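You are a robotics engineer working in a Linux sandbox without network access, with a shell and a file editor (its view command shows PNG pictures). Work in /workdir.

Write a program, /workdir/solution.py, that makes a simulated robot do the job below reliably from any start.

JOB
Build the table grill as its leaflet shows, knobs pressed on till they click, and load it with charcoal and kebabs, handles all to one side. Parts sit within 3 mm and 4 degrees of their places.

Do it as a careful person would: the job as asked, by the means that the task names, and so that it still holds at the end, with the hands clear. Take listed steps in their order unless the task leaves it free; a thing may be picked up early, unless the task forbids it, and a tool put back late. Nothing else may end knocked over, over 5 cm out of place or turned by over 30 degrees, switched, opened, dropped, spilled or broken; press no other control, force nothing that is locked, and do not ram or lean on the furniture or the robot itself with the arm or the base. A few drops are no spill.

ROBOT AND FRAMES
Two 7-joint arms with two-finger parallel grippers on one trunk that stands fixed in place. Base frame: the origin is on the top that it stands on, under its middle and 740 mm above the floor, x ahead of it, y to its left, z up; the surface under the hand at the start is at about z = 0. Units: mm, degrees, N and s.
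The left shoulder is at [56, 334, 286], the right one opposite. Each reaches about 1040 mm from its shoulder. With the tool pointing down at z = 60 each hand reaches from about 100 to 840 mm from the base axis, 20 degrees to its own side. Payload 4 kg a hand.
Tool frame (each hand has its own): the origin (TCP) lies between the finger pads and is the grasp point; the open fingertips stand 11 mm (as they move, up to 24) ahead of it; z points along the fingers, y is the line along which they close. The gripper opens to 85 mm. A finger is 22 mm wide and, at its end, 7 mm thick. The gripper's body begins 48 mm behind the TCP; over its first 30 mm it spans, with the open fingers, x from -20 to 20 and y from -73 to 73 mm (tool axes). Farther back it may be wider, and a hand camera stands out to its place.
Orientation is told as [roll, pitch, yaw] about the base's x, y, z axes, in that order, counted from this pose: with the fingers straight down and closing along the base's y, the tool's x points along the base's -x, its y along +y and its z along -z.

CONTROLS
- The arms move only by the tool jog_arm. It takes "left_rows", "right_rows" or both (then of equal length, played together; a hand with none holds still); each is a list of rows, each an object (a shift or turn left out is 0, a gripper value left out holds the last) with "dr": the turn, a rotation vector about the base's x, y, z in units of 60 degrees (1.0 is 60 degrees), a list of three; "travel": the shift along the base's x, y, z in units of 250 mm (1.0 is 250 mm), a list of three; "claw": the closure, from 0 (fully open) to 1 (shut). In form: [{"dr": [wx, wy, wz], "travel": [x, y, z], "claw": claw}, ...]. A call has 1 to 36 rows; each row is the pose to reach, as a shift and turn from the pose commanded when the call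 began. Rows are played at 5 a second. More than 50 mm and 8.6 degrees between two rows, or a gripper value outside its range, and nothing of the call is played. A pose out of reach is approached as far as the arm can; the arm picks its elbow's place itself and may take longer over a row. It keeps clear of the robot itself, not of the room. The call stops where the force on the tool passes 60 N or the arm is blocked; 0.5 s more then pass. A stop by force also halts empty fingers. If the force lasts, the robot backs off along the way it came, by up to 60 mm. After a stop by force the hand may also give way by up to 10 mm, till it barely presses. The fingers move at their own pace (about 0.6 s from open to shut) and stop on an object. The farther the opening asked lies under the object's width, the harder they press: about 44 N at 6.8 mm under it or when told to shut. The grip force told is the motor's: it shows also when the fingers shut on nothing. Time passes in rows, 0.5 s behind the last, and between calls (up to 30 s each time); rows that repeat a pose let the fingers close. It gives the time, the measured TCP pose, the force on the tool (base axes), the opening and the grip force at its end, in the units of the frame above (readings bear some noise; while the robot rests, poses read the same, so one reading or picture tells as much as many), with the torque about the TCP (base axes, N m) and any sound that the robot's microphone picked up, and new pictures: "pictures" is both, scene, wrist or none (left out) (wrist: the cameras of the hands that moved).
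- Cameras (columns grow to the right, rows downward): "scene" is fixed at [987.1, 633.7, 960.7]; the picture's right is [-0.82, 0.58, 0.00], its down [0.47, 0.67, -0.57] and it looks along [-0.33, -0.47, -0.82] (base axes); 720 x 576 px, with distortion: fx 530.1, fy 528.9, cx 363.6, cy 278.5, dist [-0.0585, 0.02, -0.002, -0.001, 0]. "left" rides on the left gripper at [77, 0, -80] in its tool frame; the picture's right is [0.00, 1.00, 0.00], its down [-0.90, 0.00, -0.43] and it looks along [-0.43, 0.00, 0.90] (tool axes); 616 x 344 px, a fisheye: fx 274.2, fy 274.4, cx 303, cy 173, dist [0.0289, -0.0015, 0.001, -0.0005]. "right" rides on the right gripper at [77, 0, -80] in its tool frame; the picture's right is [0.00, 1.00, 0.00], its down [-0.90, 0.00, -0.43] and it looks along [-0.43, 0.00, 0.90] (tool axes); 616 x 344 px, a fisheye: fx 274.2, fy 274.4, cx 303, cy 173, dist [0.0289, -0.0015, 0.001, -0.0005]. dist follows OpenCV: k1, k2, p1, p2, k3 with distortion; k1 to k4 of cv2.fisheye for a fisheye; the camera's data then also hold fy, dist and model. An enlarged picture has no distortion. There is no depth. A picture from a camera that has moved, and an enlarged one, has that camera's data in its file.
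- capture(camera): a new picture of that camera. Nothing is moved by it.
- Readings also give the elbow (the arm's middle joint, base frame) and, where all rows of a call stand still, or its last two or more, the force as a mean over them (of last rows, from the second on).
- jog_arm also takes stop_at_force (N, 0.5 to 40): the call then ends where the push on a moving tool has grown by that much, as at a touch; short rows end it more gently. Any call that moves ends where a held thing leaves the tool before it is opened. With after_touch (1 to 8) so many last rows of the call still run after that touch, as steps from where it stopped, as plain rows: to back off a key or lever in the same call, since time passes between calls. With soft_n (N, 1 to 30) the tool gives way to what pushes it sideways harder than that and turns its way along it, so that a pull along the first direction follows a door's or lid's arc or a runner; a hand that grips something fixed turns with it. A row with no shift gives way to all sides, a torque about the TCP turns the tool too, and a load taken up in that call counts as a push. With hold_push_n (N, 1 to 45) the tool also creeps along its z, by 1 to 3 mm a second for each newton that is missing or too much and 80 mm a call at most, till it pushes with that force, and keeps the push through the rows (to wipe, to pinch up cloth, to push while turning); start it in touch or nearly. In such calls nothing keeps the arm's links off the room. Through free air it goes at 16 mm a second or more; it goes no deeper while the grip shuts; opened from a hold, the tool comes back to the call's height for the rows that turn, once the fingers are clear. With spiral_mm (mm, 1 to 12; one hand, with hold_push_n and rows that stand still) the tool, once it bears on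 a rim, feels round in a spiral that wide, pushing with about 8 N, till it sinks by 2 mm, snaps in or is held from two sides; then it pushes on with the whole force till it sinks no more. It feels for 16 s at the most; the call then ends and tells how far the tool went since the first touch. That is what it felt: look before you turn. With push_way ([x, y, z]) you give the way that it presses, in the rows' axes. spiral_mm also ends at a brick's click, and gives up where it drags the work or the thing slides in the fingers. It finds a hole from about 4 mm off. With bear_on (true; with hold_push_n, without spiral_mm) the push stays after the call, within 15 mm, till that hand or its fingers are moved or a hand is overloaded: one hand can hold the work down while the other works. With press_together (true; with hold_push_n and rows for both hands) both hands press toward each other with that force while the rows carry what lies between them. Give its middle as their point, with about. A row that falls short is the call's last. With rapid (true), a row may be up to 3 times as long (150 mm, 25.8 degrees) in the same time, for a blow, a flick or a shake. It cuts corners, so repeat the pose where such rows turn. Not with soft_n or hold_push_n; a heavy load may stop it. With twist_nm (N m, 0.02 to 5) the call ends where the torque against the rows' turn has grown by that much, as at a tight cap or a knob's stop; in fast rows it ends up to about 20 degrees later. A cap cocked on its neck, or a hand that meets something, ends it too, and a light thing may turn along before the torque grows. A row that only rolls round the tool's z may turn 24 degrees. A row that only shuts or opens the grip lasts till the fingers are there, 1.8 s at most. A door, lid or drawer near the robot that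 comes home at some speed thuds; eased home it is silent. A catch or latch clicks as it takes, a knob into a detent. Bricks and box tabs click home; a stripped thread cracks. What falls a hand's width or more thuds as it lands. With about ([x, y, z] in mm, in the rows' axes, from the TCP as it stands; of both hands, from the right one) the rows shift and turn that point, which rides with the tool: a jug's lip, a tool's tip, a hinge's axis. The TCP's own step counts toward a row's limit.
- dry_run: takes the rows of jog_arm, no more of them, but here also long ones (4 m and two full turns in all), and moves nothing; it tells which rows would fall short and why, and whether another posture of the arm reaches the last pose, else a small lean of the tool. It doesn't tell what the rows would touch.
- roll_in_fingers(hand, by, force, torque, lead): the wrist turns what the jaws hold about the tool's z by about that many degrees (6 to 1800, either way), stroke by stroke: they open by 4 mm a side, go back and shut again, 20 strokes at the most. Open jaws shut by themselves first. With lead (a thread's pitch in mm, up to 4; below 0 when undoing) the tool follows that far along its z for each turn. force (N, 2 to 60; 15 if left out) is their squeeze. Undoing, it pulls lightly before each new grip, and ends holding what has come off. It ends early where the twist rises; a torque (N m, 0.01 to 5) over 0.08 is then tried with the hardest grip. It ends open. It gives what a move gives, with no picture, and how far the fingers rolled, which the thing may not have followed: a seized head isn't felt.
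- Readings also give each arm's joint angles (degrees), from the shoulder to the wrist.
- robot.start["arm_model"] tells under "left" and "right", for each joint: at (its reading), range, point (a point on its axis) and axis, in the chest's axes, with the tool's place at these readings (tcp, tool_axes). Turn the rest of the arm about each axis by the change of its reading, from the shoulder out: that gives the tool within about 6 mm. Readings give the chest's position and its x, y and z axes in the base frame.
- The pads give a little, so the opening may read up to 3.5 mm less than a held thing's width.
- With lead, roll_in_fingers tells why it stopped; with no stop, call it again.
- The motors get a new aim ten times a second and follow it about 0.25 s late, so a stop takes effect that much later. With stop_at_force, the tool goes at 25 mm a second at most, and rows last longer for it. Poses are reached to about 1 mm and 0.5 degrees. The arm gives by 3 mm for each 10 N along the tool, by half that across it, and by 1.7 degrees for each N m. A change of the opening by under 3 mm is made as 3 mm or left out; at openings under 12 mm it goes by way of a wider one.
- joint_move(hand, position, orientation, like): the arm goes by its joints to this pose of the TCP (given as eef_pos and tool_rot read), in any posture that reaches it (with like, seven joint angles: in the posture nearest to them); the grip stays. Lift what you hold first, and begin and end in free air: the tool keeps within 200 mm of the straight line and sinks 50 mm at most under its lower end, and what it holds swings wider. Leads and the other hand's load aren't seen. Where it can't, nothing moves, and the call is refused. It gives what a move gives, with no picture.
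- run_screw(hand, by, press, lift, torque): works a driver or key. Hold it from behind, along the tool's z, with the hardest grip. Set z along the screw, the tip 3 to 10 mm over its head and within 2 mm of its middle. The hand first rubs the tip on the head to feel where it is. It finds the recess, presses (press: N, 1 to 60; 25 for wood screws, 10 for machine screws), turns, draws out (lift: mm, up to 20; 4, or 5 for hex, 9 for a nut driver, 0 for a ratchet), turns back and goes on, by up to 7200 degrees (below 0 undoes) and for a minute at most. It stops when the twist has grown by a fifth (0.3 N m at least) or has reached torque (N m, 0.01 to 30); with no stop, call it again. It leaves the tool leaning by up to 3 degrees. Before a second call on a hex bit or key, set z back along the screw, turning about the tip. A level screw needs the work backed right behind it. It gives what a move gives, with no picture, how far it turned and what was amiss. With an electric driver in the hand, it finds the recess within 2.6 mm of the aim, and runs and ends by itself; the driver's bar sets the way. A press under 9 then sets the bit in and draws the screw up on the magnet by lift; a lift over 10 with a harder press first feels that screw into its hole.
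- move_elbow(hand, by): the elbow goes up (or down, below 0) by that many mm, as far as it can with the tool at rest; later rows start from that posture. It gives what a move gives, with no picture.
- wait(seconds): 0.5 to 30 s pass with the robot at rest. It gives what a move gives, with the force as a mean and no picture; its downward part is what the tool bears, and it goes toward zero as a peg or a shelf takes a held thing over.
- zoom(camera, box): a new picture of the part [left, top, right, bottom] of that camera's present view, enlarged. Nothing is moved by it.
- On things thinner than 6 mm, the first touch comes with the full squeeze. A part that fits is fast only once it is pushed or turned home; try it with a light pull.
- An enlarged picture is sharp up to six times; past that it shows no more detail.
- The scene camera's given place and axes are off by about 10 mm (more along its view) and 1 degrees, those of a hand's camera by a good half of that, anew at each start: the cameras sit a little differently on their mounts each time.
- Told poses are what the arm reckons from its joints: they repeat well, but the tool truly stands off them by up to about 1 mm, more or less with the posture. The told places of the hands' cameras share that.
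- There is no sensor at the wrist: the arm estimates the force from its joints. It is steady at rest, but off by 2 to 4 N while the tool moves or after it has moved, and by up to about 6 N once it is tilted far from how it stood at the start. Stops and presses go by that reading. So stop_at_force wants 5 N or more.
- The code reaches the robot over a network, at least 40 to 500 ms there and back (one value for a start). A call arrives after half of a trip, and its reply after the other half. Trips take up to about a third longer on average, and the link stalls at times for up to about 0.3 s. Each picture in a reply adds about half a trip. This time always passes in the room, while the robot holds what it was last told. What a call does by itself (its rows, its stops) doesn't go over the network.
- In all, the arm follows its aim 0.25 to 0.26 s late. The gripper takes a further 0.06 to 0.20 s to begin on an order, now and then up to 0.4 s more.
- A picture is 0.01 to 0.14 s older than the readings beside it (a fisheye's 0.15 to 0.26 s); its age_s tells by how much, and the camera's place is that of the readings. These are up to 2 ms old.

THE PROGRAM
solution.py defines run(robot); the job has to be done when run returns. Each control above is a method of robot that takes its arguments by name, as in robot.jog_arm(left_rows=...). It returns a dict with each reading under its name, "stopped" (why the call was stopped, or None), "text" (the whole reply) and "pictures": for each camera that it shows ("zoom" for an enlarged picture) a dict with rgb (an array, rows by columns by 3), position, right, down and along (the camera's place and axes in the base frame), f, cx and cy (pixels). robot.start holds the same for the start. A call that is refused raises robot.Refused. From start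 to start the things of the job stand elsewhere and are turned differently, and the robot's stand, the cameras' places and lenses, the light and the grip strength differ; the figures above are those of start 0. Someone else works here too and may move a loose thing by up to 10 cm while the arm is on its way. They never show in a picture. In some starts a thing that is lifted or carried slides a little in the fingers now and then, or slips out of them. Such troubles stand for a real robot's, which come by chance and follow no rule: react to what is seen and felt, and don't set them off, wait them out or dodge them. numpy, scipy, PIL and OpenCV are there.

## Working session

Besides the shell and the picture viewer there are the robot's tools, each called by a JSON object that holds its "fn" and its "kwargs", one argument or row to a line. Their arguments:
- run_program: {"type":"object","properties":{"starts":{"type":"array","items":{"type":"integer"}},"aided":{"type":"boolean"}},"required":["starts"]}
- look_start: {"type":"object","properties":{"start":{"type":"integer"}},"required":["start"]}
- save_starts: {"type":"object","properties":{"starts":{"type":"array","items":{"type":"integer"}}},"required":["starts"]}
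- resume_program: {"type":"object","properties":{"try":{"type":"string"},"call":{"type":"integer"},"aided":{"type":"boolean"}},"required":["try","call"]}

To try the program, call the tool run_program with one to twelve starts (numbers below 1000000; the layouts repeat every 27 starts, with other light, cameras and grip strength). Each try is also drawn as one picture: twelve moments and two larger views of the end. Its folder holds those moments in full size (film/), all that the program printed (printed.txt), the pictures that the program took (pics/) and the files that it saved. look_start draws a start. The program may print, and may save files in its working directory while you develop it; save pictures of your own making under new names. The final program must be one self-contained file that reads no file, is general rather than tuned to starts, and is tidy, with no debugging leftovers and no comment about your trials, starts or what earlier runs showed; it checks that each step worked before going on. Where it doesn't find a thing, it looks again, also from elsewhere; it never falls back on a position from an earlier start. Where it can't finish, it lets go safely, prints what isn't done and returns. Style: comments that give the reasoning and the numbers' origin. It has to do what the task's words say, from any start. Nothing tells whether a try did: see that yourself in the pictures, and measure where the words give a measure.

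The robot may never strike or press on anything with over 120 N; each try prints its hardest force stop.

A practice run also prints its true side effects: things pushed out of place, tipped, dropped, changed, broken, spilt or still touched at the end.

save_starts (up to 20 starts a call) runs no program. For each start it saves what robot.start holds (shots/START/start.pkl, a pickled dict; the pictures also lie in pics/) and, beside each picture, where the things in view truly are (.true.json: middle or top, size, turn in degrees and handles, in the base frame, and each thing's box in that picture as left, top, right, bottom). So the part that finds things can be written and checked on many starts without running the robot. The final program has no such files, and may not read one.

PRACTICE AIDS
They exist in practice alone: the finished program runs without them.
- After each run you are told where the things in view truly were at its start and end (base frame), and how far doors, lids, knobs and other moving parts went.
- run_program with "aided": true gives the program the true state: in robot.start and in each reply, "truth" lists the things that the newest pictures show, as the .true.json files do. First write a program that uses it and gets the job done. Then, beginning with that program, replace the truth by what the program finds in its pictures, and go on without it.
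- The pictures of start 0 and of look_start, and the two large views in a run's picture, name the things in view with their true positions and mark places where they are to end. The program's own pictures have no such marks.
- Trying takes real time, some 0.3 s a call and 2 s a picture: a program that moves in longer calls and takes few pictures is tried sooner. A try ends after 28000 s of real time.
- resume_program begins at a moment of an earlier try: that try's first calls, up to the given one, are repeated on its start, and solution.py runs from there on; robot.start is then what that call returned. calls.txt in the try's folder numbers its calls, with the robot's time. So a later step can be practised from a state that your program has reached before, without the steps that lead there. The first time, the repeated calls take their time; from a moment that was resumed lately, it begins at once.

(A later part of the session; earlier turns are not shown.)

```bash
cd /workdir && cat src/d_hand.py src/e_calibrate.py src/f_search.py
```

```text
# ----------------------------------------------------------------------------
# An arm with its gripper.
# ----------------------------------------------------------------------------
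def lean_and_yaw(T):
    """Split a tool's orientation into a turn about the vertical and a lean after it."""
    axis = np.cross(-UP, T[:3, 2])
    lean = unit(axis) * np.degrees(np.arctan2(np.linalg.norm(axis), -T[2, 2]))
    return lean, yaw_of(turn(*-lean) @ T @ DOWN)


def tool_at(point, yaw, lean=(0, 0, 0)):
    return shifted(turn(*lean) @ pose(yaw=yaw) @ DOWN, point)


def raised(T, by):
    return shifted(T, by * UP)


def backed(T, by):
    """A tool pose drawn back from a grip: upward, but in the plane of the pads."""
    return shifted(T, by * unit(UP - T[2, 1] * T[:3, 1]))


ROW_SHIFT, ROW_TURN = 47.0, 8.2  # a little under what one row may do
TOUCH = 9.0  # N: well over the force reading's drift, and too little to harm anything


def straight(start, end, step=ROW_SHIFT):
    """Poses along a straight line, with the shortest turn."""
    shift, spin = end[:3, 3] - start[:3, 3], rotation_vector(end @ inverse(start))
    count = int(1 + max(np.linalg.norm(shift) / step, np.linalg.norm(spin) / ROW_TURN))
    return [from_axes(turn(*spin * k)[:3, :3] @ start[:3, :3], start[:3, 3] + shift * k)
            for k in np.linspace(0, 1, count + 1)[1:]]


class Joints:
    """The arm's seven joints. Between rows it takes the least joint motion that does the
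    step, so where its elbow will go can be told in advance."""

    def __init__(self, model, chest):
        self.zero, self.points = np.radians(model["at"]), chest + model["point"]
        self.axes, self.range = unit(np.array(model["axis"])), np.array(model["range"], float)
        self.range[5, 0] = 0  # bent the other way, the wrist would have to flip over
        self.tool = from_axes(model["tool_axes"], chest + model["tcp"])

    def forward(self, angles):
        """The tool's pose, the Jacobian (in metres and radians) and the elbow."""
        T, points, axes = np.eye(4), [], []
        for point, axis, angle in zip(self.points, self.axes, angles - self.zero):
            points.append(apply(T, point))
            axes.append(T[:3, :3] @ axis)
            R = cv2.Rodrigues(axis * angle)[0]
            T = T @ from_axes(R, point - R @ point)
        T = T @ self.tool
        return T, np.c_[np.cross(axes, T[:3, 3] - points) / 1000, axes].T, points[3]

    def step(self, angles, goal):
        for _ in range(3):
            T, jacobian, _ = self.forward(angles)
            miss = np.r_[(goal - T)[:3, 3] / 1000, np.radians(rotation_vector(goal @ inverse(T)))]
            angles = angles + jacobian.T @ np.linalg.solve(jacobian @ jacobian.T + 1e-5 * np.eye(6), miss)
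        return angles

    def follow(self, angles, poses):
        """At each pose of a path, the elbow's place and the least play of a joint, in degrees."""
        for T in poses:
            angles = self.step(angles, T)
            yield self.forward(angles)[2], np.min((np.degrees(angles)[:, None] - self.range) * [1, -1])

    def swung(self, angles, by):
        """The angles with the elbow swung by that many mm to the left, and the tool at rest."""
        T, _, start = self.forward(angles)
        for _ in range(60):
            _, jacobian, elbow = self.forward(angles)
            if np.linalg.norm(elbow - start) >= abs(by):
                break
            idle = 0.05 * np.linalg.svd(jacobian)[2][-1]
            leftward = np.cross(UP, T[:3, 3] - self.points[1])
            angles = self.step(angles + idle * np.sign(by * (self.forward(angles + idle)[2] - elbow) @ leftward), T)
        return angles


class Hand:
    UPPER_ARM, FOREARM, WRIST_TO_TCP = 420.8, 314.3, 309.5  # from the arm model's joints
    SPAN = 718.0  # shoulder to wrist; the elbow is then still 25 degrees from straight
    FOLDED = 255.0  # the wrist keeps that far out from the shoulder, as the elbow bends by 145 degrees only
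    BEND = 108.0  # the wrist's joint ends at 117
    LINK_RADIUS = 52.0
    ELBOW_LIMIT = -335.0  # the least y of an elbow: farther out, the upper arm meets the room's wall

    def __init__(self, robot, side):
        self.robot, self.side, self.camera = robot, side, Camera(robot, side)
        model, chest = robot.start["arm_model"][side], np.array(robot.start["chest position"])
        self.shoulder = chest + [*model["point"][0][:2], model["point"][1][2]]
        self.roll_sense = -np.sign(np.dot(model["axis"][6], np.array(model["tool_axes"])[:, 2]))
        self.joints, self.bias = Joints(model, chest), np.zeros(3)
        self.load, self.hold = None, np.eye(4)  # the part in the fingers, and its pose in the tool
        self.sag = 0.0  # how much lower than that the part may hang
        self.heard, self.stopped = "", None
        self.read(robot.start)
        # The camera's told place may lie some mm along its view from the drawn one. The
        # tool's height, which is read to under 1 mm, tells how far.
        told = self.camera.lens.told
        along = (told - self.pose @ MOUNT)[2, 3] / told[2, 2]
        self.camera.mount = MOUNT @ pose(z=along if abs(along) > 1 else 0)
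        self.refine(self.camera.lens)
        self.aim = self.pose  # the commanded pose, from which rows count

    def read(self, reply):
        def value(name):
            return np.array(reply[f"{self.side}_{name}"], float)

        axes = Rotation.from_euler("xyz", value("tool_rot"), degrees=True).as_matrix()
        self.pose = from_axes(axes, value("eef_pos") + self.bias) @ DOWN
        self.gap, self.force, self.elbow = float(value("finger_gap")), value("force"), value("elbow")
        self.squeeze, self.angles = float(value("grasp_force")), np.radians(value("joint angles"))
        self.roll = 180 + self.roll_sense * value("joint angles")[6]
        self.heard += str(reply.get("heard", ""))
        if self.load:
            self.load.pose = self.pose @ self.hold

    def refine(self, picture):
        """The camera's told place has finer digits than the tool's, so it refines that."""
        exact = shifted(picture.told, self.camera.offset) @ inverse(self.camera.mount)
        self.bias += exact[:3, 3] - self.pose[:3, 3]
        self.pose = exact

    def correct_by(self, offset):
        """Add an offset to where this hand sees things. The level part is the arm's error. The
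        height is the camera's, as the pads tell its place along the tool only roughly."""
        self.camera.correction = inverse(MOUNT) @ pose(z=-offset[2]) @ MOUNT @ self.camera.correction
        offset = offset * LEVEL
        self.camera.offset += offset
        self.bias += offset
        self.pose, self.aim = shifted(self.pose, offset), shifted(self.aim, offset)

    # --- posture ---
    def wrist(self, T):
        return T[:3, 3] - self.WRIST_TO_TCP * T[:3, 2]

    def span(self, T):
        return np.linalg.norm(self.wrist(T) - self.shoulder)

    def bearing(self, point):
        return np.degrees(np.arctan2(*(point - self.shoulder)[1::-1]))

    def posture(self, T):
        """The elbow, the wrist's bend and its roll for a tool pose, with the elbow up.

        The roll runs from 0 to 360; the last joint's stops lie at its ends, where
        the hand's camera faces the shoulder."""
        wrist, span = self.wrist(T), self.span(T)
        line = unit(wrist - self.shoulder)
        along = min((self.UPPER_ARM ** 2 - self.FOREARM ** 2 + span ** 2) / (2 * span), self.UPPER_ARM)
        elbow = self.shoulder + along * line + np.sqrt(self.UPPER_ARM ** 2 - along ** 2) * unit(UP - line[2] * line)
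        back = unit(elbow - wrist) @ T[:3, :3]
        return elbow, np.degrees(np.arccos(np.clip(-back[2], -1, 1))), np.degrees(np.arctan2(back[1], back[0])) % 360

    def strain(self, T):
        """0 for an easy pose, 1 at the edge of the arm's range, more beyond it."""
        _, bend, roll = self.posture(T)
        out = np.linalg.norm((self.wrist(T) - self.shoulder)[:2])
        return max(0.0, 1 + (self.span(T) - self.SPAN) / 50, 1 + (self.FOLDED - out) / 50,
                   1 + (bend - self.BEND) / 15, 1 + (15 - bend) / 15, 1 + (abs(roll - 180) - 158) / 35)

    def links(self, T, elbow=None):
        """The axes of upper arm, forearm and wrist."""
        elbow = self.posture(T)[0] if elbow is None else elbow
        joints = [self.shoulder, elbow, self.wrist(T), apply(T, (0, 0, -190))]
        return list(zip(joints, joints[1:]))

    def solids(self, T=None):
        """The arm as it stands, or as it would with its tool at T."""
        T, elbow = (self.pose, self.elbow) if T is None else (T, None)
        ball = self.LINK_RADIUS * lathe([(0.5, -1), (1.1, 0), (0.5, 1)], sides=8)
        links = Solids.of(np.r_[a + ball, b + ball] for a, b in self.links(T, elbow))
        return links + gripper(round(self.gap)).at(T)

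    def sweep(self, start, end):
        """Poses from start to end, turning the way round that keeps the last joint off
        its stops, and drawn in toward the shoulder where the arm would be too short."""
        (lean_a, yaw_a), (lean_b, yaw_b) = lean_and_yaw(start), lean_and_yaw(end)
        roll_a, roll_b = self.posture(start)[2], self.posture(end)[2]
        if abs(roll_a - 180) > 160:  # this near the stops, only the joint tells which it is at
            roll_a = self.roll + wrap(roll_a - self.roll)
        about = roll_b - roll_a + self.bearing(self.wrist(end)) - self.bearing(self.wrist(start))
        yaw_b = yaw_a + about + wrap(yaw_b - yaw_a - about)
        count = int(1 + max(1.15 * apart(start, end)[0] / ROW_SHIFT,
                            np.hypot(yaw_b - yaw_a, np.linalg.norm(lean_b - lean_a)) / ROW_TURN))
        a, b = np.r_[start[:3, 3], yaw_a, lean_a], np.r_[end[:3, 3], yaw_b, lean_b]
        return [self.drawn_in(tool_at(v[:3], v[3], v[4:])) for v in np.linspace(a, b, count + 1)[1:]]

    def drawn_in(self, T):
        out = self.wrist(T) - self.shoulder
        excess = np.linalg.norm(out[:2]) - np.sqrt(max((self.SPAN + 4) ** 2 - out[2] ** 2, 0))
        return shifted(T, -max(excess, 0) * unit(out * LEVEL))

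    # --- motion ---
    def play(self, poses, gap=None, **options):
        """Go through the poses, with the fingers set to a gap. False if a call was stopped."""
        path = [self.aim]
        for T in poses:
            path += straight(path[-1], T)
        for first in range(1, len(path), 36):
            part = path[first:first + 36]
            rows = [{"travel": ((T[:3, 3] - self.aim[:3, 3]) / 250).tolist(),
                     "dr": (rotation_vector(T @ inverse(self.aim)) / 60).tolist()} for T in part]
            if gap is not None:
                for row in rows:
                    row["claw"] = float(np.clip(1 - gap / FULL_GAP, 0, 1))
            reply = self.robot.jog_arm(**{self.side + "_rows": rows}, **options)
            self.read(reply)
            self.stopped = reply["stopped"] or ("out of reach" in reply["text"] and "out of reach")
            if self.stopped:
                self.aim = self.pose  # a stop leaves the command where the tool is
                return False
            self.aim = part[-1]
        return True

    def travel(self, poses, gap=None):
        """Go through free air. The tool lands within about 0.5 mm of the command, so a
        part of what is left over is taken for a drift of the command's reckoning."""
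        done = self.play([*poses, poses[-1]], gap)
        distance, angle = apart(self.pose, self.aim)
        share = 1.0 if distance > 2.5 or angle > 1.5 else 0.3
        self.aim = self.aim @ twist(share * difference(self.aim, self.pose))
        return done

    def set_gap(self, gap):
        self.play([self.aim] * 2, gap)

    def grips(self, width):
        """Whether the fingers press on something that wide; the pads give by up to 3.5 mm."""
        return self.squeeze > 3 and max(width - 5, 1.0) < self.gap < width + 2.5

    def feel_down(self, T):
        """Go slowly to a pose until something is met. The stop comes 0.25 s late, so the
        rows are short: the arm's give turns each mm beyond the touch into 3 N."""
        step = max(2.0, apart(self.aim, T)[0] / 33)
        return self.play([*straight(self.aim, T, step), T], stop_at_force=TOUCH)

    def elbow_fault(self, angles, poses):
        """How badly the elbow would stray on a path: far from its highest place, for which
        clearances are planned, or toward the room's wall. With a joint at its stop, the arm
        would throw its elbow about in ways that can't be told."""
        return max(max(np.linalg.norm(elbow - self.posture(T)[0]) - 130,
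                       5 * (self.ELBOW_LIMIT - elbow[1]), 20 * (4 - play), 0)
                   for (elbow, play), T in zip(self.joints.follow(angles, poses), poses))

    def swing_elbow(self, poses):
        """Swing the elbow, with the tool at rest in free air, to where it suits a path best."""
        swung = [self.joints.swung(self.angles, by) for by in (40, -40, 80, -80, 120, -120, 170, -170)]
        options = [a for a in swung if self.joints.forward(a)[2][1] > min(self.ELBOW_LIMIT - 5, self.elbow[1])]
        best = min([self.angles, *options], key=lambda angles: self.elbow_fault(angles, poses[1:]))
        if best is not self.angles:
            self.take_posture(best)

    @property
    def wound_up(self):
        """The shoulder can hold the elbow in two ways. Turned to the back, it has too little play."""
        return abs(self.angles[0]) > np.pi / 2

    def unwind_shoulder(self):
        """With the elbow high, changing from one way to the other hardly moves the tool."""
        if self.wound_up:
            self.raise_elbow()
        if self.wound_up:
            self.take_posture(wrap(self.angles * [1, -1, 1, 1, 1, 1, 1] + [np.pi, 0, np.pi, 0, 0, 0, 0], 2 * np.pi))

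    def raise_elbow(self):
        self.read(self.robot.move_elbow(hand=self.side, by=100.0))

    def take_posture(self, angles):
        orientation = Rotation.from_matrix((self.pose @ DOWN)[:3, :3]).as_euler("xyz", degrees=True)
        try:
            self.read(self.robot.joint_move(hand=self.side, position=(self.pose[:3, 3] - self.bias).tolist(),
                                            orientation=orientation.tolist(), like=np.degrees(angles).tolist()))
            self.aim = self.pose
        except self.robot.Refused:
            self.raise_elbow()


# ----------------------------------------------------------------------------
# Calibration. The cameras sit up to about 10 mm and 1 degree off their told
# places, and the walls have only 1 mm of play in their slots.
# ----------------------------------------------------------------------------
OPEN_PADS = Shape(pads(FULL_GAP), 1.5)


def seen_by(picture, shape, place, screens=Solids(), camera_error=lambda x: np.eye(4)):
    """The sight of a shape whose pose in the room is place(x)."""
    view = inverse(picture.pose)
    return Sight(picture, shape, lambda x: inverse(camera_error(x)) @ view @ place(x),
                 (picture.robot + screens).at(view))


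def pad_sight(picture, camera_error):
    view = inverse(picture.camera.mount @ picture.camera.correction)
    return Sight(picture, OPEN_PADS, lambda x: inverse(camera_error(x)) @ view)


def align_with_pads(camera, pictures):
    """Find roughly where a hand's camera sits, by the open pads. They alone stay sharp in
    the mean of pictures from several places. Along its view it may be far off."""
    mean, found = copy.copy(pictures[0]), []
    mean.smooth = np.mean([p.smooth for p in pictures], 0)
    for along in range(-35, 36, 5):
        camera.correction, unknowns = pose(z=along), Unknowns()
        mount = unknowns.add((6, 6, 3), 0)
        fit = Fit([pad_sight(mean, mount)], unknowns.sigma)
        found.append((fit.support * fit.count, camera.correction @ mount(fit.x)))
    camera.correction = max(found, key=lambda f: f[0])[1]


def calibrate_hand(camera, of_pads, of_frame, frame):
    """Correct a hand camera's mount finely, and return the frame's pose as this hand sees it.

    The open pads tie the camera to the tool; the frame, which must come out the same
    from all sides, fixes its angles."""
    for spread in (1.0, 0.2):
        unknowns = Unknowns()
        mount = unknowns.add(2 * spread, 0.7 * spread)
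        move = unknowns.add((7 * spread, 7 * spread, 0.5), (0, 0, 3 * spread))
        sights = [pad_sight(of_pads, mount)]
        for picture in of_frame:
            # The arm's own reckoning is off by a few tenths, differently in each posture.
            slack = unknowns.add(0.3, 0.05)
            sights.append(seen_by(picture, SHAPES["frame"], lambda x, T=frame: T @ move(x),
                                  camera_error=lambda x, s=slack: mount(x) @ s(x)))
        fit = Fit(sights, unknowns.sigma, 3000)
        camera.correction, frame = camera.correction @ mount(fit.x), frame @ move(fit.x)
    return frame, fit


def calibrate_scene(camera, pictures, frame):
    """Correct the scene camera on the frame, in the whole view and then enlarged."""
    camera.correction = np.eye(4)
    for picture, spread in zip(pictures, (1.0, 0.15)):
        unknowns = Unknowns()
        # Turning about the frame, not the camera, keeps the frame still in the picture.
        error = unknowns.add(25 * spread, 0.8)
        fit = Fit([seen_by(picture, SHAPES["frame"], lambda x: frame @ error(x))], unknowns.sigma, 4000)
        camera.correction = inverse(picture.told) @ frame @ inverse(error(fit.x)) @ inverse(frame) @ picture.pose
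    return fit


# ----------------------------------------------------------------------------
# Finding things. Pictures from several sides are laid onto a level plane; what
# lies at that height falls together, and the rest smears out.
# ----------------------------------------------------------------------------
REACHED_AREA = np.array([(110.0, -480.0), (930.0, 640.0)])  # all that the arms reach ahead


def ramp(value, zero, one):
    return np.clip((value - zero) / (one - zero), 0, 1)


def tones(picture, colours):
    """How much colours look like each material. They are taken relative to the table's,
    the commonest bright colour, which cancels exposure and colour cast."""
    if not hasattr(picture, "white"):
        spots = box(*(np.arange(a, b, 20) for a, b in REACHED_AREA.T), (0,))
        seen = picture.sample(picture.project(spots[in_view(picture, spots)])[None])[0]
        picture.white = np.median(seen[seen.mean(1) >= np.percentile(seen.mean(1), 60)], 0)
    r, g, b = np.moveaxis(colours / picture.white, -1, 0)
    light = (r + g + b) / 3
    red, yellow = (r - g) / (light + 0.1), (g - b) / (light + 0.1)
    neutral = ramp(np.abs(red), 0.14, 0.07) * ramp(yellow, 0.16, 0.08)
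    return {"black": ramp(light, 0.72, 0.52) * neutral,
            "coal": ramp(light, 0.55, 0.38) * neutral,
            "steel": np.maximum(ramp(light, 0.9, 0.7), ramp(yellow, -0.02, -0.07)) * ramp(light, 0.3, 0.45) * neutral,
            "green": ramp(red, -0.06, -0.14) * ramp(yellow, 0.0, 0.06),
            "meat": ramp(red, 0.2, 0.33) * ramp(yellow, 0.45, 0.33),
            "brass": ramp(yellow, 0.22, 0.4)}


class Cover:
    """What makes the tone at a point no evidence: a thing before it, or one of that tone behind it."""

    def __init__(self, screens, alike):
        self.screens, self.alike = screens, alike

    def hide(self, points, eye):
        return self.screens.hide(points, eye) | self.alike.hide(points + 150 * unit(points - eye), eye)


def in_view(picture, points, screens=Solids()):
    local = apply(inverse(picture.pose), points)
    # The fisheye's picture fades to black about 60 degrees off its axis.
    seen = picture.holds(picture.pixels(local), 2) & (unit(local)[:, 2] > np.cos(np.radians(58)))
    for solids in (picture.robot, screens):
        seen[seen] = ~solids.hide(points[seen], picture.pose[:3, 3])
    return seen


def tone_at(points, tone, pictures, cover):
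    """The mean of a tone at some points, over the pictures that show them, and how many do."""
    total, views = np.zeros(len(points)), np.zeros(len(points))
    for picture in pictures:
        seen = in_view(picture, points, cover)
        columns, rows = np.rint(picture.project(points[seen])).astype(int).T
        total[seen] += tones(picture, picture.smooth[rows, columns])[tone]
        views += seen
    return total / np.maximum(views, 1), views


class TopView:
    """The mean tones and edge directions of some pictures on the plane at a height."""

    STEP = 2.0

    def __init__(self, pictures, cover, area, height, tone):
        self.corner = area[0]
        xs, ys = (np.arange(a, b, self.STEP) for a, b in area.T)
        grid = np.stack(np.meshgrid(xs, ys, [height], indexing="ij"), -1)[:, :, 0]
        coarse = grid[1::3, 1::3]
        total, self.views = np.zeros(grid.shape, np.float32), np.zeros(grid.shape[:2], np.float32)
        for picture in pictures:
            seen = in_view(picture, coarse.reshape(-1, 3), cover).reshape(coarse.shape[:2])
            if seen.any():
                seen = cv2.resize(seen.astype(np.float32), self.views.shape[::-1]) > 0.99
                colours = picture.sample(picture.project(grid))
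                level = np.log(colours + 40)
                gx, gy = np.gradient(level, axis=(0, 1))
                # Edge directions are doubled, so that both sides of a line add up.
                doubled = np.mean((gx + 1j * gy) ** 2, -1)
                edge = doubled / (np.abs(doubled) + 0.04 ** 2)
                total += seen[..., None] * np.dstack([tones(picture, colours)[tone], edge.real, edge.imag])
                self.views += seen
        total /= np.maximum(self.views, 1)[..., None]
        self.tone, self.edges = total[..., 0].copy(), total[..., 1] + 1j * total[..., 2]

    def best_places(self, look, count):
        """The places, with yaw and score, where a look matches best."""
        best, yaws = np.zeros(self.views.shape, np.float32), np.zeros(self.views.shape)
        for yaw in look.yaws:
            score = look.score(self, yaw)
            yaws[score > best], best = yaw, np.maximum(best, score)
        peaks = np.argwhere((best == cv2.dilate(best, np.ones((9, 9), np.uint8))) & (best > 0.15))
        peaks = sorted(map(tuple, peaks), key=lambda p: -best[p])[:count]
        return [(*(self.corner + self.STEP * np.array(p)), yaws[p], best[p]) for p in peaks]


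class Look:
    """How a part looks from above: a rectangle of one tone at some height, with edges
    along all its sides, and with other tones in a margin round it."""

    def __init__(self, tone, height, length, width, margin=8.0):
        self.tone, self.height, self.margin = tone, height, margin
        self.half = np.array([length, width]) / 2
        # From one yaw to the next, the rectangle's ends move by 5 mm.
        self.yaws = np.linspace(0, 180, int(np.pi * length / 10), endpoint=False)

    def score(self, view, yaw):
        def mean(layer, where):
            return cv2.filter2D(layer, -1, np.float32(where / where.sum()), borderType=cv2.BORDER_CONSTANT)

        reach = int((np.linalg.norm(self.half) + self.margin) / view.STEP) + 3
        steps = np.arange(-reach, reach + 1) * view.STEP
        z = (steps[:, None] + 1j * steps) * np.exp(-1j * np.radians(yaw))
        past_end, past_side = np.abs(z.real) - self.half[0], np.abs(z.imag) - self.half[1]
        outside = np.maximum(past_end, past_side)
        tone = mean(view.tone, outside < 0)
        if self.margin:
            tone *= 1 - mean(view.tone, (outside > 3) & (outside < 3 + self.margin))
        across = np.float32((view.edges * np.exp(-2j * np.radians(yaw))).real)
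        border = np.abs(outside) < 3
        sides = [mean(-across, border & (past_side > past_end) & (s * z.imag > 0)) for s in (-1, 1)]
        if self.half[1] > 5:  # a wall is too thin to show its ends
            sides += [mean(across, border & (past_side <= past_end) & (s * z.real > 0)) for s in (-1, 1)]
        edges = np.prod(np.maximum(sides, 0.02), 0) ** (1 / len(sides))
        return np.sqrt(np.maximum(tone, 0) * edges)


LOOKS = {
    "frame": Look("black", PLATE_TOP, 274, 154),
    "pan": Look("steel", 19, 224, 96, margin=0),
    "grate": Look("black", 24, 224, 96),
    "long wall": Look("green", 94, 235, 4),
    "short wall": Look("green", 96, 116, 4),
    "kebab": Look("meat", 17, 96, 23),
    "briquette": Look("coal", 20, 54, 30),
    "knob": Look("brass", 14, 22, 22),
}
```

```bash
cd /workdir && cat src/g_bench.py src/i_plan.py
```

```text
# ----------------------------------------------------------------------------
# What the robot knows of the table, and how it moves over it.
# ----------------------------------------------------------------------------
ROOM_WALL = Solids.of([box((-200, 1200), (-700, -425), (0, 1200))])  # along the table's right edge
PARKED = {"left": tool_at((390, 440, 350), 90), "right": tool_at((390, -270, 350), -90)}


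class Trouble(Exception):
    """Something isn't as expected, and the table has to be looked over again."""


class Part:
    def __init__(self, kind, T):
        self.kind, self.shape, self.pose = kind, SHAPES[kind], T
        self.seat = None  # once it sits on the frame
        self.home, self.grip = None, None  # where and how it was last taken up

    @property
    def middle(self):
        return apply(self.pose, self.shape.middle)

    def corners(self, T=None):
        return apply(self.pose if T is None else T, self.shape.box)

    def samples(self):
        """Some forty points of its edges."""
        return apply(self.pose, self.shape.points[::1 + len(self.shape.points) // 40])

    def overlaps(self, other):
        """Whether the middle of one lies in the other's box."""
        return any(Solids.of([a.corners()]).distance(b.middle[None])[0] < 8 for a, b in ((self, other), (other, self)))


class Room:
    """The obstacles for one hand."""

    def __init__(self, hand, parts, solids):
        self.hand = hand
        self.solids = sum((p.shape.bulk.at(p.pose) for p in parts), solids)
        self.corners = np.vstack([apply(p.pose, p.shape.bulk_corners) for p in parts] + [np.zeros((1, 3))])

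    def clearance(self, T, gap):
        """How far the gripper and its arm stay from things; negative if they would meet the table."""
        body = gripper(round(gap))
        local = np.r_[body.points, CAMERA_HOUSING.points]
        points = apply(T, local)
        if np.any(points[:, 2] < np.where(local[:, 2] < -20, 10, 1.5)):  # only the fingers may come near it
            return -1.0
        axes = np.vstack([np.linspace(a, b, 8) for a, b in self.hand.links(T)[1:]])
        return min(self.solids.distance(points, 25).min(),
                   body.distance(apply(inverse(T), self.corners), 25).min(),
                   self.solids.distance(axes, 80).min() - Hand.LINK_RADIUS)

    def clearance_of(self, shape, T, most=30):
        """How far a part at the pose T stays from things."""
        return min(self.solids.distance(apply(T, shape.points[::3]), most).min(),
                   shape.bulk.distance(apply(inverse(T), self.corners), most).min())

    def risk(self, poses, gap):
        """How closely a path shaves things. The arm cuts corners by some 10 mm, and a load sags."""
        risk, load, margin = 0.0, self.hand.load, 18 + self.hand.sag
        for T in poses:
            risk += max(0, 18 - self.clearance(T, gap)) ** 2
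            if load:
                T = T @ self.hand.hold
                risk += (margin - min(self.clearance_of(load.shape, T, margin), *load.corners(T)[:, 2])) ** 2
        return risk


class Bench:
    def __init__(self, robot):
        self.hands = [Hand(robot, "left"), Hand(robot, "right")]
        self.scene = Camera(robot, "scene")
        self.scene.lens.robot = self.robot_solids()
        self.parts = []
        self.holders = []  # the rack and the tray, which matter only as obstacles
        self.table = Solids()  # the space over what is surely table top
        self.failed = []  # the tool poses at which something failed since the last progress

    def robot_solids(self):
        return self.hands[0].solids() + self.hands[1].solids()

    def all(self, kind):
        return [p for p in self.parts if p.kind == kind]

    @property
    def frame(self):
        return self.all("frame")[0]

    def on_grill(self, part):
        x, y, z = apply(inverse(self.frame.pose), part.middle)
        return abs(x) < PIN_X + 10 and abs(y) < PIN_Y + 10 and z > PLATE_TOP

    def opening(self, grip, part):
        """How wide to open for a part; on the grill there is little room."""
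        return grip.parting if self.on_grill(part) else grip.opening

    def move_frame(self, T):
        """What sits on the frame goes with it."""
        change = T @ inverse(self.frame.pose)
        for part in self.parts:
            if part.kind == "frame" or part.seat is not None:
                part.pose = change @ part.pose

    def screens(self, *but):
        return sum((p.shape.at(p.pose) for p in self.parts if p not in but), Solids())

    def cover(self, kind, *but):
        """The frame doesn't count among the things of a tone, as parts of any tone lie on it."""
        unlike = [p for p in self.parts if p.kind in ("frame", "leaflet") or LOOKS[p.kind].tone != LOOKS[kind].tone]
        return Cover(self.screens(*but), self.screens(*but, *unlike).grown(2))

    def other(self, hand):
        return self.hands[hand is self.hands[0]]

    def room(self, hand, *but, berth=55, wall=ROOM_WALL):
        """The elbows' places are known only roughly, so the other arm gets a wide berth."""
        other = self.other(hand)
        parts = [p for p in self.parts if p not in but and p is not hand.load]
        return Room(hand, parts + self.holders, other.solids(PARKED[other.side]).grown(berth) + wall)

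    def tried(self, T):
        """About 1 for each failure near a tool pose, so that the next try goes another way."""
        return sum(np.exp(-np.sum((apart(T, other) / np.array([100, 30])) ** 2)) for other in self.failed)

    # --- moving ---
    def route(self, hand, end, gap):
        """Straight up, across no lower than the height that clears everything, and straight down."""
        room, start = self.room(hand, berth=15, wall=Solids()), hand.aim  # no height would clear the room's wall
        best = None
        for height in min(start[2, 3], end[2, 3]) + np.arange(0, 420, 20):
            over_start, over_end = (raised(T, max(height - T[2, 3], 0)) for T in (start, end))
            up, down = hand.drawn_in(over_start), hand.drawn_in(over_end)
            across = [up, *hand.sweep(up, down)]
            if best and max(hand.posture(T)[1] for T in across) > hand.BEND + 3:
                break
            midway = [a @ twist(difference(a, b) / 2) for a, b in zip(across, across[1:])]
            risk = room.risk(across + midway, max(gap, hand.gap))
            if best is None or risk < best[0] - 10:
                rise = [hand.drawn_in(T) for T in straight(start, over_start)]
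                sink = [hand.drawn_in(T) for T in straight(over_end, end)]
                # The arm follows late and so cuts corners, unless their poses are repeated.
                best = risk, rise, [*across, down, *sink[:-1], end]
            if risk < 10:
                break
        return best[1:]

    def go(self, hand, end, gap=None):
        """Take a hand to a pose through free air, after parking the other one."""
        self.park(self.other(hand))
        if hand.wound_up and not hand.load:
            self.park(hand)
        self.drive(hand, end, gap)

    def park(self, *hands):
        for hand in hands:
            if apart(hand.pose, PARKED[hand.side])[0] > 20:
                self.drive(hand, PARKED[hand.side], None)
            hand.unwind_shoulder()

    def drive(self, hand, end, gap):
        def travel(poses):
            if not hand.travel(poses, gap):
                self.failed.append(end)
                if "upper arm" in hand.stopped:
                    hand.raise_elbow()
                raise Trouble(f"the {hand.side} arm was {hand.stopped}")

        rise, onward = self.route(hand, end, hand.gap if gap is None else gap)
        if hand.elbow_fault(hand.angles, rise + onward) > 25:
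            travel(rise)
            hand.swing_elbow(onward)
            rise = []
        travel(rise + onward)

    # --- looking ---
    def picture(self, hand=None, points=None):
        """A picture by a hand's camera or the scene's, enlarged on the points if there are any."""
        if hand:
            picture = hand.camera.take(hand.pose @ hand.camera.mount, points)
            hand.refine(picture)
        else:
            picture = self.scene.take(self.scene.lens.told, points)
        picture.robot = self.robot_solids()
        return picture

    def view(self, hand, target, roll, distance):
        """Point a hand at a target from a distance, leaning it as far as its reach needs."""
        outward = unit((target - hand.shoulder) * LEVEL)
        for lean in range(0, 46, 5):
            T = tool_at(target, hand.bearing(target) + roll, np.cross(outward, UP) * lean) @ pose(z=-distance)
            if hand.span(T) < hand.SPAN - 20 and hand.posture(T)[1] < hand.BEND - 5:
                break
        self.go(hand, hand.drawn_in(T), FULL_GAP)

    def viewpoints(self, hand, parts, distance):
        """Three tool poses, aslant and far apart, from which little hides some parts."""
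        points = np.vstack([p.samples() for p in parts])
        room, screens, options = self.room(hand), self.screens(*parts), []
        leans = [apply(pose(yaw=yaw), (lean, 0, 0)) for lean in (12, 30) for yaw in range(0, 360, 45)]
        for yaw, lean in itertools.product(range(0, 360, 45), leans):
            T = tool_at(points.mean(0), yaw, lean) @ pose(z=-distance)
            if hand.strain(T) < 0.7 and room.clearance(T, FULL_GAP) > 20:
                eye = (T @ MOUNT)[:3, 3]
                worth = (1 - screens.hide(points, eye).mean()) / (1 + self.tried(T))
                options.append((T, unit(eye - points.mean(0)), worth))
        poses, sides = [], [UP]
        for _ in range(min(3, len(options))):
            T, side, _ = max(options, key=lambda o: o[2] ** 2 * np.linalg.norm(o[1] - sides, axis=1).min())
            poses.append(T)
            sides.append(side)
        return sorted(poses, key=lambda T: hand.posture(T)[2], reverse=hand.roll > 180)

    def look_closely(self, parts, *also):
        """Enlarged pictures of some parts from three sides, and the wide ones from there."""
        window = np.vstack([p.corners() for p in (*parts, *also)])
        hand = min(self.hands, key=lambda h: np.linalg.norm(h.shoulder - window.mean(0)))
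        close, wide = [], []
        for T in self.viewpoints(hand, parts, 120 + np.ptp(window, 0).max() / 2):
            self.go(hand, T, FULL_GAP)
            close.append(self.picture(hand, bounding_box(np.r_[window - 15, window + 15])))
            wide.append(self.picture(hand))
        return close, wide


# ----------------------------------------------------------------------------
# Planning: which hand takes which part, by which grip, to which seat.
# ----------------------------------------------------------------------------
# The leaflet's steps in their order, with each part's seat in the frame's axes.
# The grate stands in the pan, the briquettes lie across the grate, and a
# skewer lies in a notch of each long wall.
SEATS = {
    "pan": [pose(z=PLATE_TOP)],
    "grate": [pose(z=32)],
    "long wall": [pose(0, s * PIN_Y, PLATE_TOP) for s in (-1, 1)],
    "short wall": [pose(s * PIN_X, 0, PLATE_TOP, 90) for s in (-1, 1)],
    "knob": [pose(a * PIN_X, b * PIN_Y, POST_TOP) for a in (-1, 1) for b in (-1, 1)],
    "briquette": [pose(u, 0, 42.5, 90) for u in (-84, -42, 0, 42, 84)],
    "kebab": [pose(u, 0, PLATE_TOP + WALL_HEIGHT - NOTCH_DEPTH - 10, 90) for u in NOTCHES],
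}
HOVER = 60.0  # above a grip: the fingers are clear of the part, and the camera sees it


@functools.lru_cache(maxsize=None)
def turns(kind):
    """The turns after which a part is the same."""
    yaws = range(0, 360, {"knob": 30, "kebab": 360}.get(kind, 180))
    rolls, middle = range(0, 360, 60 if kind == "briquette" else 360), pose(z=SHAPES[kind].middle[2])
    return [middle @ turn(x=roll) @ pose(yaw=yaw) @ inverse(middle) for roll in rolls for yaw in yaws]


def clear_of_grill(kind, seat):
    """How far above its seat a part is clear of the pins, or of the knobs on them."""
    return PIN_TOP + (20 if kind in ("briquette", "kebab") else 12) - seat[2, 3]


class Grip:
    """The tool's pose in a part's frame. With the part resting on the table, the pads close on
    the spot (x, y), between the heights low and top, leaning about their closing line so that
    they still lie flat. Doubt is the cost of a hold that is less sure."""

    def __init__(self, spot, yaw, lean, low, top, width, opening, parting, shut=0.0, doubt=0.0, rest=pose()):
        self.width, self.opening, self.parting, self.shut, self.doubt = width, opening, parting, shut, doubt
        axes, a = pose(yaw=yaw) @ DOWN @ turn(y=lean), np.radians(abs(lean))
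        height = low + tips_ahead(width) * np.cos(a) + PAD_HALF * np.sin(a)  # of the TCP
        middle = (low + top) / 2
        self.tool = inverse(rest) @ shifted(axes, np.array([*spot, middle]) - (height - middle) / np.cos(a) * axes[:3, 2])

    def suits(self, shape):
        """Whether the open gripper and its camera stay off the part itself."""
        points = apply(self.tool, np.r_[gripper(self.opening).points, CAMERA_HOUSING.points])
        return shape.distance(points, 10).min() > 1


def grips(spot, yaws, *sizes, most_lean=36, **more):
    return [Grip(spot, yaw, lean, *sizes, **more) for yaw in yaws for lean in range(-most_lean, most_lean + 1, 6)]


def rim_grips(half_width, *sizes):
    """A tray is held by the middle of its long rim, or off the middle if that is crowded."""
    return [grip for x in (0, -60, 60) for grip in grips((x, half_width), (0, 180), *sizes, doubt=abs(x) / 20)]


# Low, top, the part's width, the opening to take it and the opening to let it go.
GRIPS = {
    "pan": rim_grips(47.2, 8.5, 20, 1.6, 22, 14),  # any lower, a finger lands on a rail
    "grate": rim_grips(46.5, 12, 26, 3, 22, 15),
    "long wall": grips((0, 0), (0,), 68, 90, 3, 22, 15),
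    "short wall": grips((0, 0), (0,), 68, 90, 3, 22, 15),
    # A knob on its side is stood up by leaning one way to take it and the other way to seat it.
    "knob": grips((0, 0), (0,), 3, 18, 25, 42, 37, most_lean=54),
    "briquette": grips((0, 0), (90,), 13, 28, 54, 72, 59),  # the walls leave room for 59 only
    # From about 30 N on a kebab is squashed, even by its handle, and under 9 N it droops.
    # The jaws press it with 3.5 N for each mm that the opening lies under its width.
    "kebab": [grip for x in (100, 110) for grip in grips((x, 0), (0, 180), 3, 18, 14, 32, 22, 8.5, doubt=x / 10 - 10)],
}
# These grips can't seat a part, but can bring it to a better place or turn it on its side.
SPARE_GRIPS = {
    "briquette": ([grip for x in (0, -13, 13)
                   for grip in grips((x, 0), (0,), 4, 24, 33, 50, 45, doubt=1 + abs(x) / 10)]
                  + grips((0, 0), (0,), 32, 50, 33, 50, 45, most_lean=54, doubt=4, rest=BRIQUETTE_ON_END)),
    "knob": (grips((0, 0), (0,), 3, 18, 25, 42, 37, most_lean=54, rest=KNOB_ON_TOP)
             + grips((0, 0), (0, 180), 4, 21, 25, 42, 37, most_lean=24, rest=KNOB_ON_SIDE)
             + grips((0, 0), (90, 270), 4, 21, 18, 34, 30, most_lean=12, rest=KNOB_ON_SIDE)),
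}


def any_way_round(rest, yaws):
    """A knob that has rolled against something leaves the fingers little choice. It is stubby
    enough to be held any way round, if need be by two points of its rims."""
    for yaw, lean in itertools.product(yaws, range(-36, 37, 12)):
        width = np.ptp(apply(pose(yaw=-yaw) @ rest, SHAPES["knob"].corners)[:, 1])
        yield Grip((0, 0), yaw, lean, 4, 18, width, round(width + 9), round(width + 9), rest=rest)


LAST_GRIPS = {"knob": [*any_way_round(KNOB_ON_SIDE, range(0, 360, 10)),
                       *any_way_round(KNOB_ON_TOP, (0, 10, 20)), *any_way_round(pose(), (0, 10, 20))]}


class Option:
    """One end of a move: a part or a seat, the symmetric turn it is taken in, and its cost."""

    def __init__(self, cost, item, turned):
        self.cost, self.item, self.turned = cost, item, turned


class Move:
    def __init__(self, hand, grip, pick, place):
        self.hand, self.grip, self.pick, self.place = hand, grip, pick, place
        idle = apart(hand.pose, PARKED[hand.side])[0] < 20
        self.cost = grip.doubt + pick.cost + place.cost + 0.4 * idle


def cheapest(options):
    return min((o for o in options if o and o.cost < np.inf), key=lambda o: o.cost, default=None)


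class Planner:
    """Options are tabled by way of holding, that is by (hand, grip)."""

    def __init__(self, bench, kind):
        self.bench, self.kind = bench, kind
        self.ways = self.ways_of(GRIPS)

    def ways_of(self, table):
        return [(hand, grip) for grip in table.get(self.kind, []) if grip.suits(SHAPES[self.kind])
                for hand in self.bench.hands]

    def cost(self, room, T, gap, rise):
        """How hard a tool pose is, with a straight rise from it; infinite if it can't be had."""
        if T[2, 2] > -0.5 or (strain := max(room.hand.strain(T), room.hand.strain(backed(T, rise)))) > 1:
            return np.inf
        clearance = np.inf
        for z in (0, 15, 35, 60, 130):
            if (clearance := min(clearance, room.clearance(backed(T, z), gap))) < 0.5:
                return np.inf
        # The hand's camera should see what is between the fingertips.
        blind = room.solids.hide(apply(T, [(0, 0, 10)]), (T @ MOUNT)[:3, 3])[0]
        return 2 * strain ** 2 + 4 / (clearance + 1) + (tilt_of(T) / 42) ** 2 + 1.5 * blind + self.bench.tried(T)

    def picks(self, ways, parts, *gone):
        """For each way of holding that allows one, the cheapest pick of one of the parts."""
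        rooms = {(hand, part): self.bench.room(hand, part, *gone) for hand in self.bench.hands for part in parts}
        return {(hand, grip): option for hand, grip in ways if (option := cheapest(
            Option(self.cost(rooms[hand, part], part.pose @ turned @ grip.tool, self.bench.opening(grip, part), HOVER),
                   part, turned) for part in parts for turned in turns(self.kind)))}

    def places(self, ways, base, seat, rise, *gone):
        """The same for putting a part in a seat that is given in the axes of a base."""
        rooms = {hand: self.bench.room(hand, *gone) for hand in self.bench.hands}
        return {(hand, grip): option for hand, grip in ways if (option := cheapest(
            Option(self.cost(rooms[hand], base @ seat @ turned @ grip.tool, grip.parting, rise), seat, turned)
            for turned in turns(self.kind)))}

    def on_frame(self, ways, seat, parts):
        return self.places(ways, self.bench.frame.pose, seat, clear_of_grill(self.kind, seat), *parts)

    @staticmethod
    def join(picks, places):
        return cheapest(Move(*way, picks[way], places[way]) for way in picks if way in places)

    def direct(self, parts, seats):
        """For each seat the cheapest move of one of the parts there, or None."""
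        picks = self.picks(self.ways, parts)
        return [self.join(picks, self.on_frame(picks, seat, parts)) for seat in seats]

    def free_places(self, *gone):
        """Poses, in a random order, in which a part would rest on bare table with room round it."""
        shape, room = SHAPES[self.kind], self.bench.room(self.bench.hands[0], *gone)
        rests = [pose(), KNOB_ON_SIDE, KNOB_ON_TOP] if self.kind == "knob" else [] if "wall" in self.kind else [pose()]
        rng = np.random.default_rng(len(self.bench.failed))
        draws = rng.uniform((*REACHED_AREA[0], 0), (*REACHED_AREA[1], 360), (3000, 3))
        for (x, y, yaw), rest in zip(draws, itertools.cycle(rests)):
            T = pose(x, y, 0, yaw) @ rest
            if self.bench.table.distance(apply(T, shape.box)).max() < 0 and room.clearance_of(shape, T) > 10:
                yield T

    def by_way_of_table(self, parts, seat):
        """A move to a free place on the table, from which a part can go on to a seat. Failing
        that, to one where it is nearer upright, or can be taken in more ways."""
        ways, onward = self.ways + self.ways_of(SPARE_GRIPS), self.on_frame(self.ways, seat, parts)
        picks = self.picks(ways, parts) or self.picks(self.ways_of(LAST_GRIPS), parts)
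        gone = parts if len(parts) == 1 else []

        def moves():
            for T in itertools.islice(self.free_places(*gone), 300):
                if first := self.join(picks, self.places(picks, pose(), T, HOVER, *gone)):
                    then = self.picks(ways, [Part(self.kind, T)], *gone)
                    second = self.join(then, onward)
                    first.cost += second.cost if second else 30 - 10 * T[2, 2] - len(then) / 4
                    yield first

        return cheapest(itertools.islice(moves(), 30)) if picks and onward else None
```

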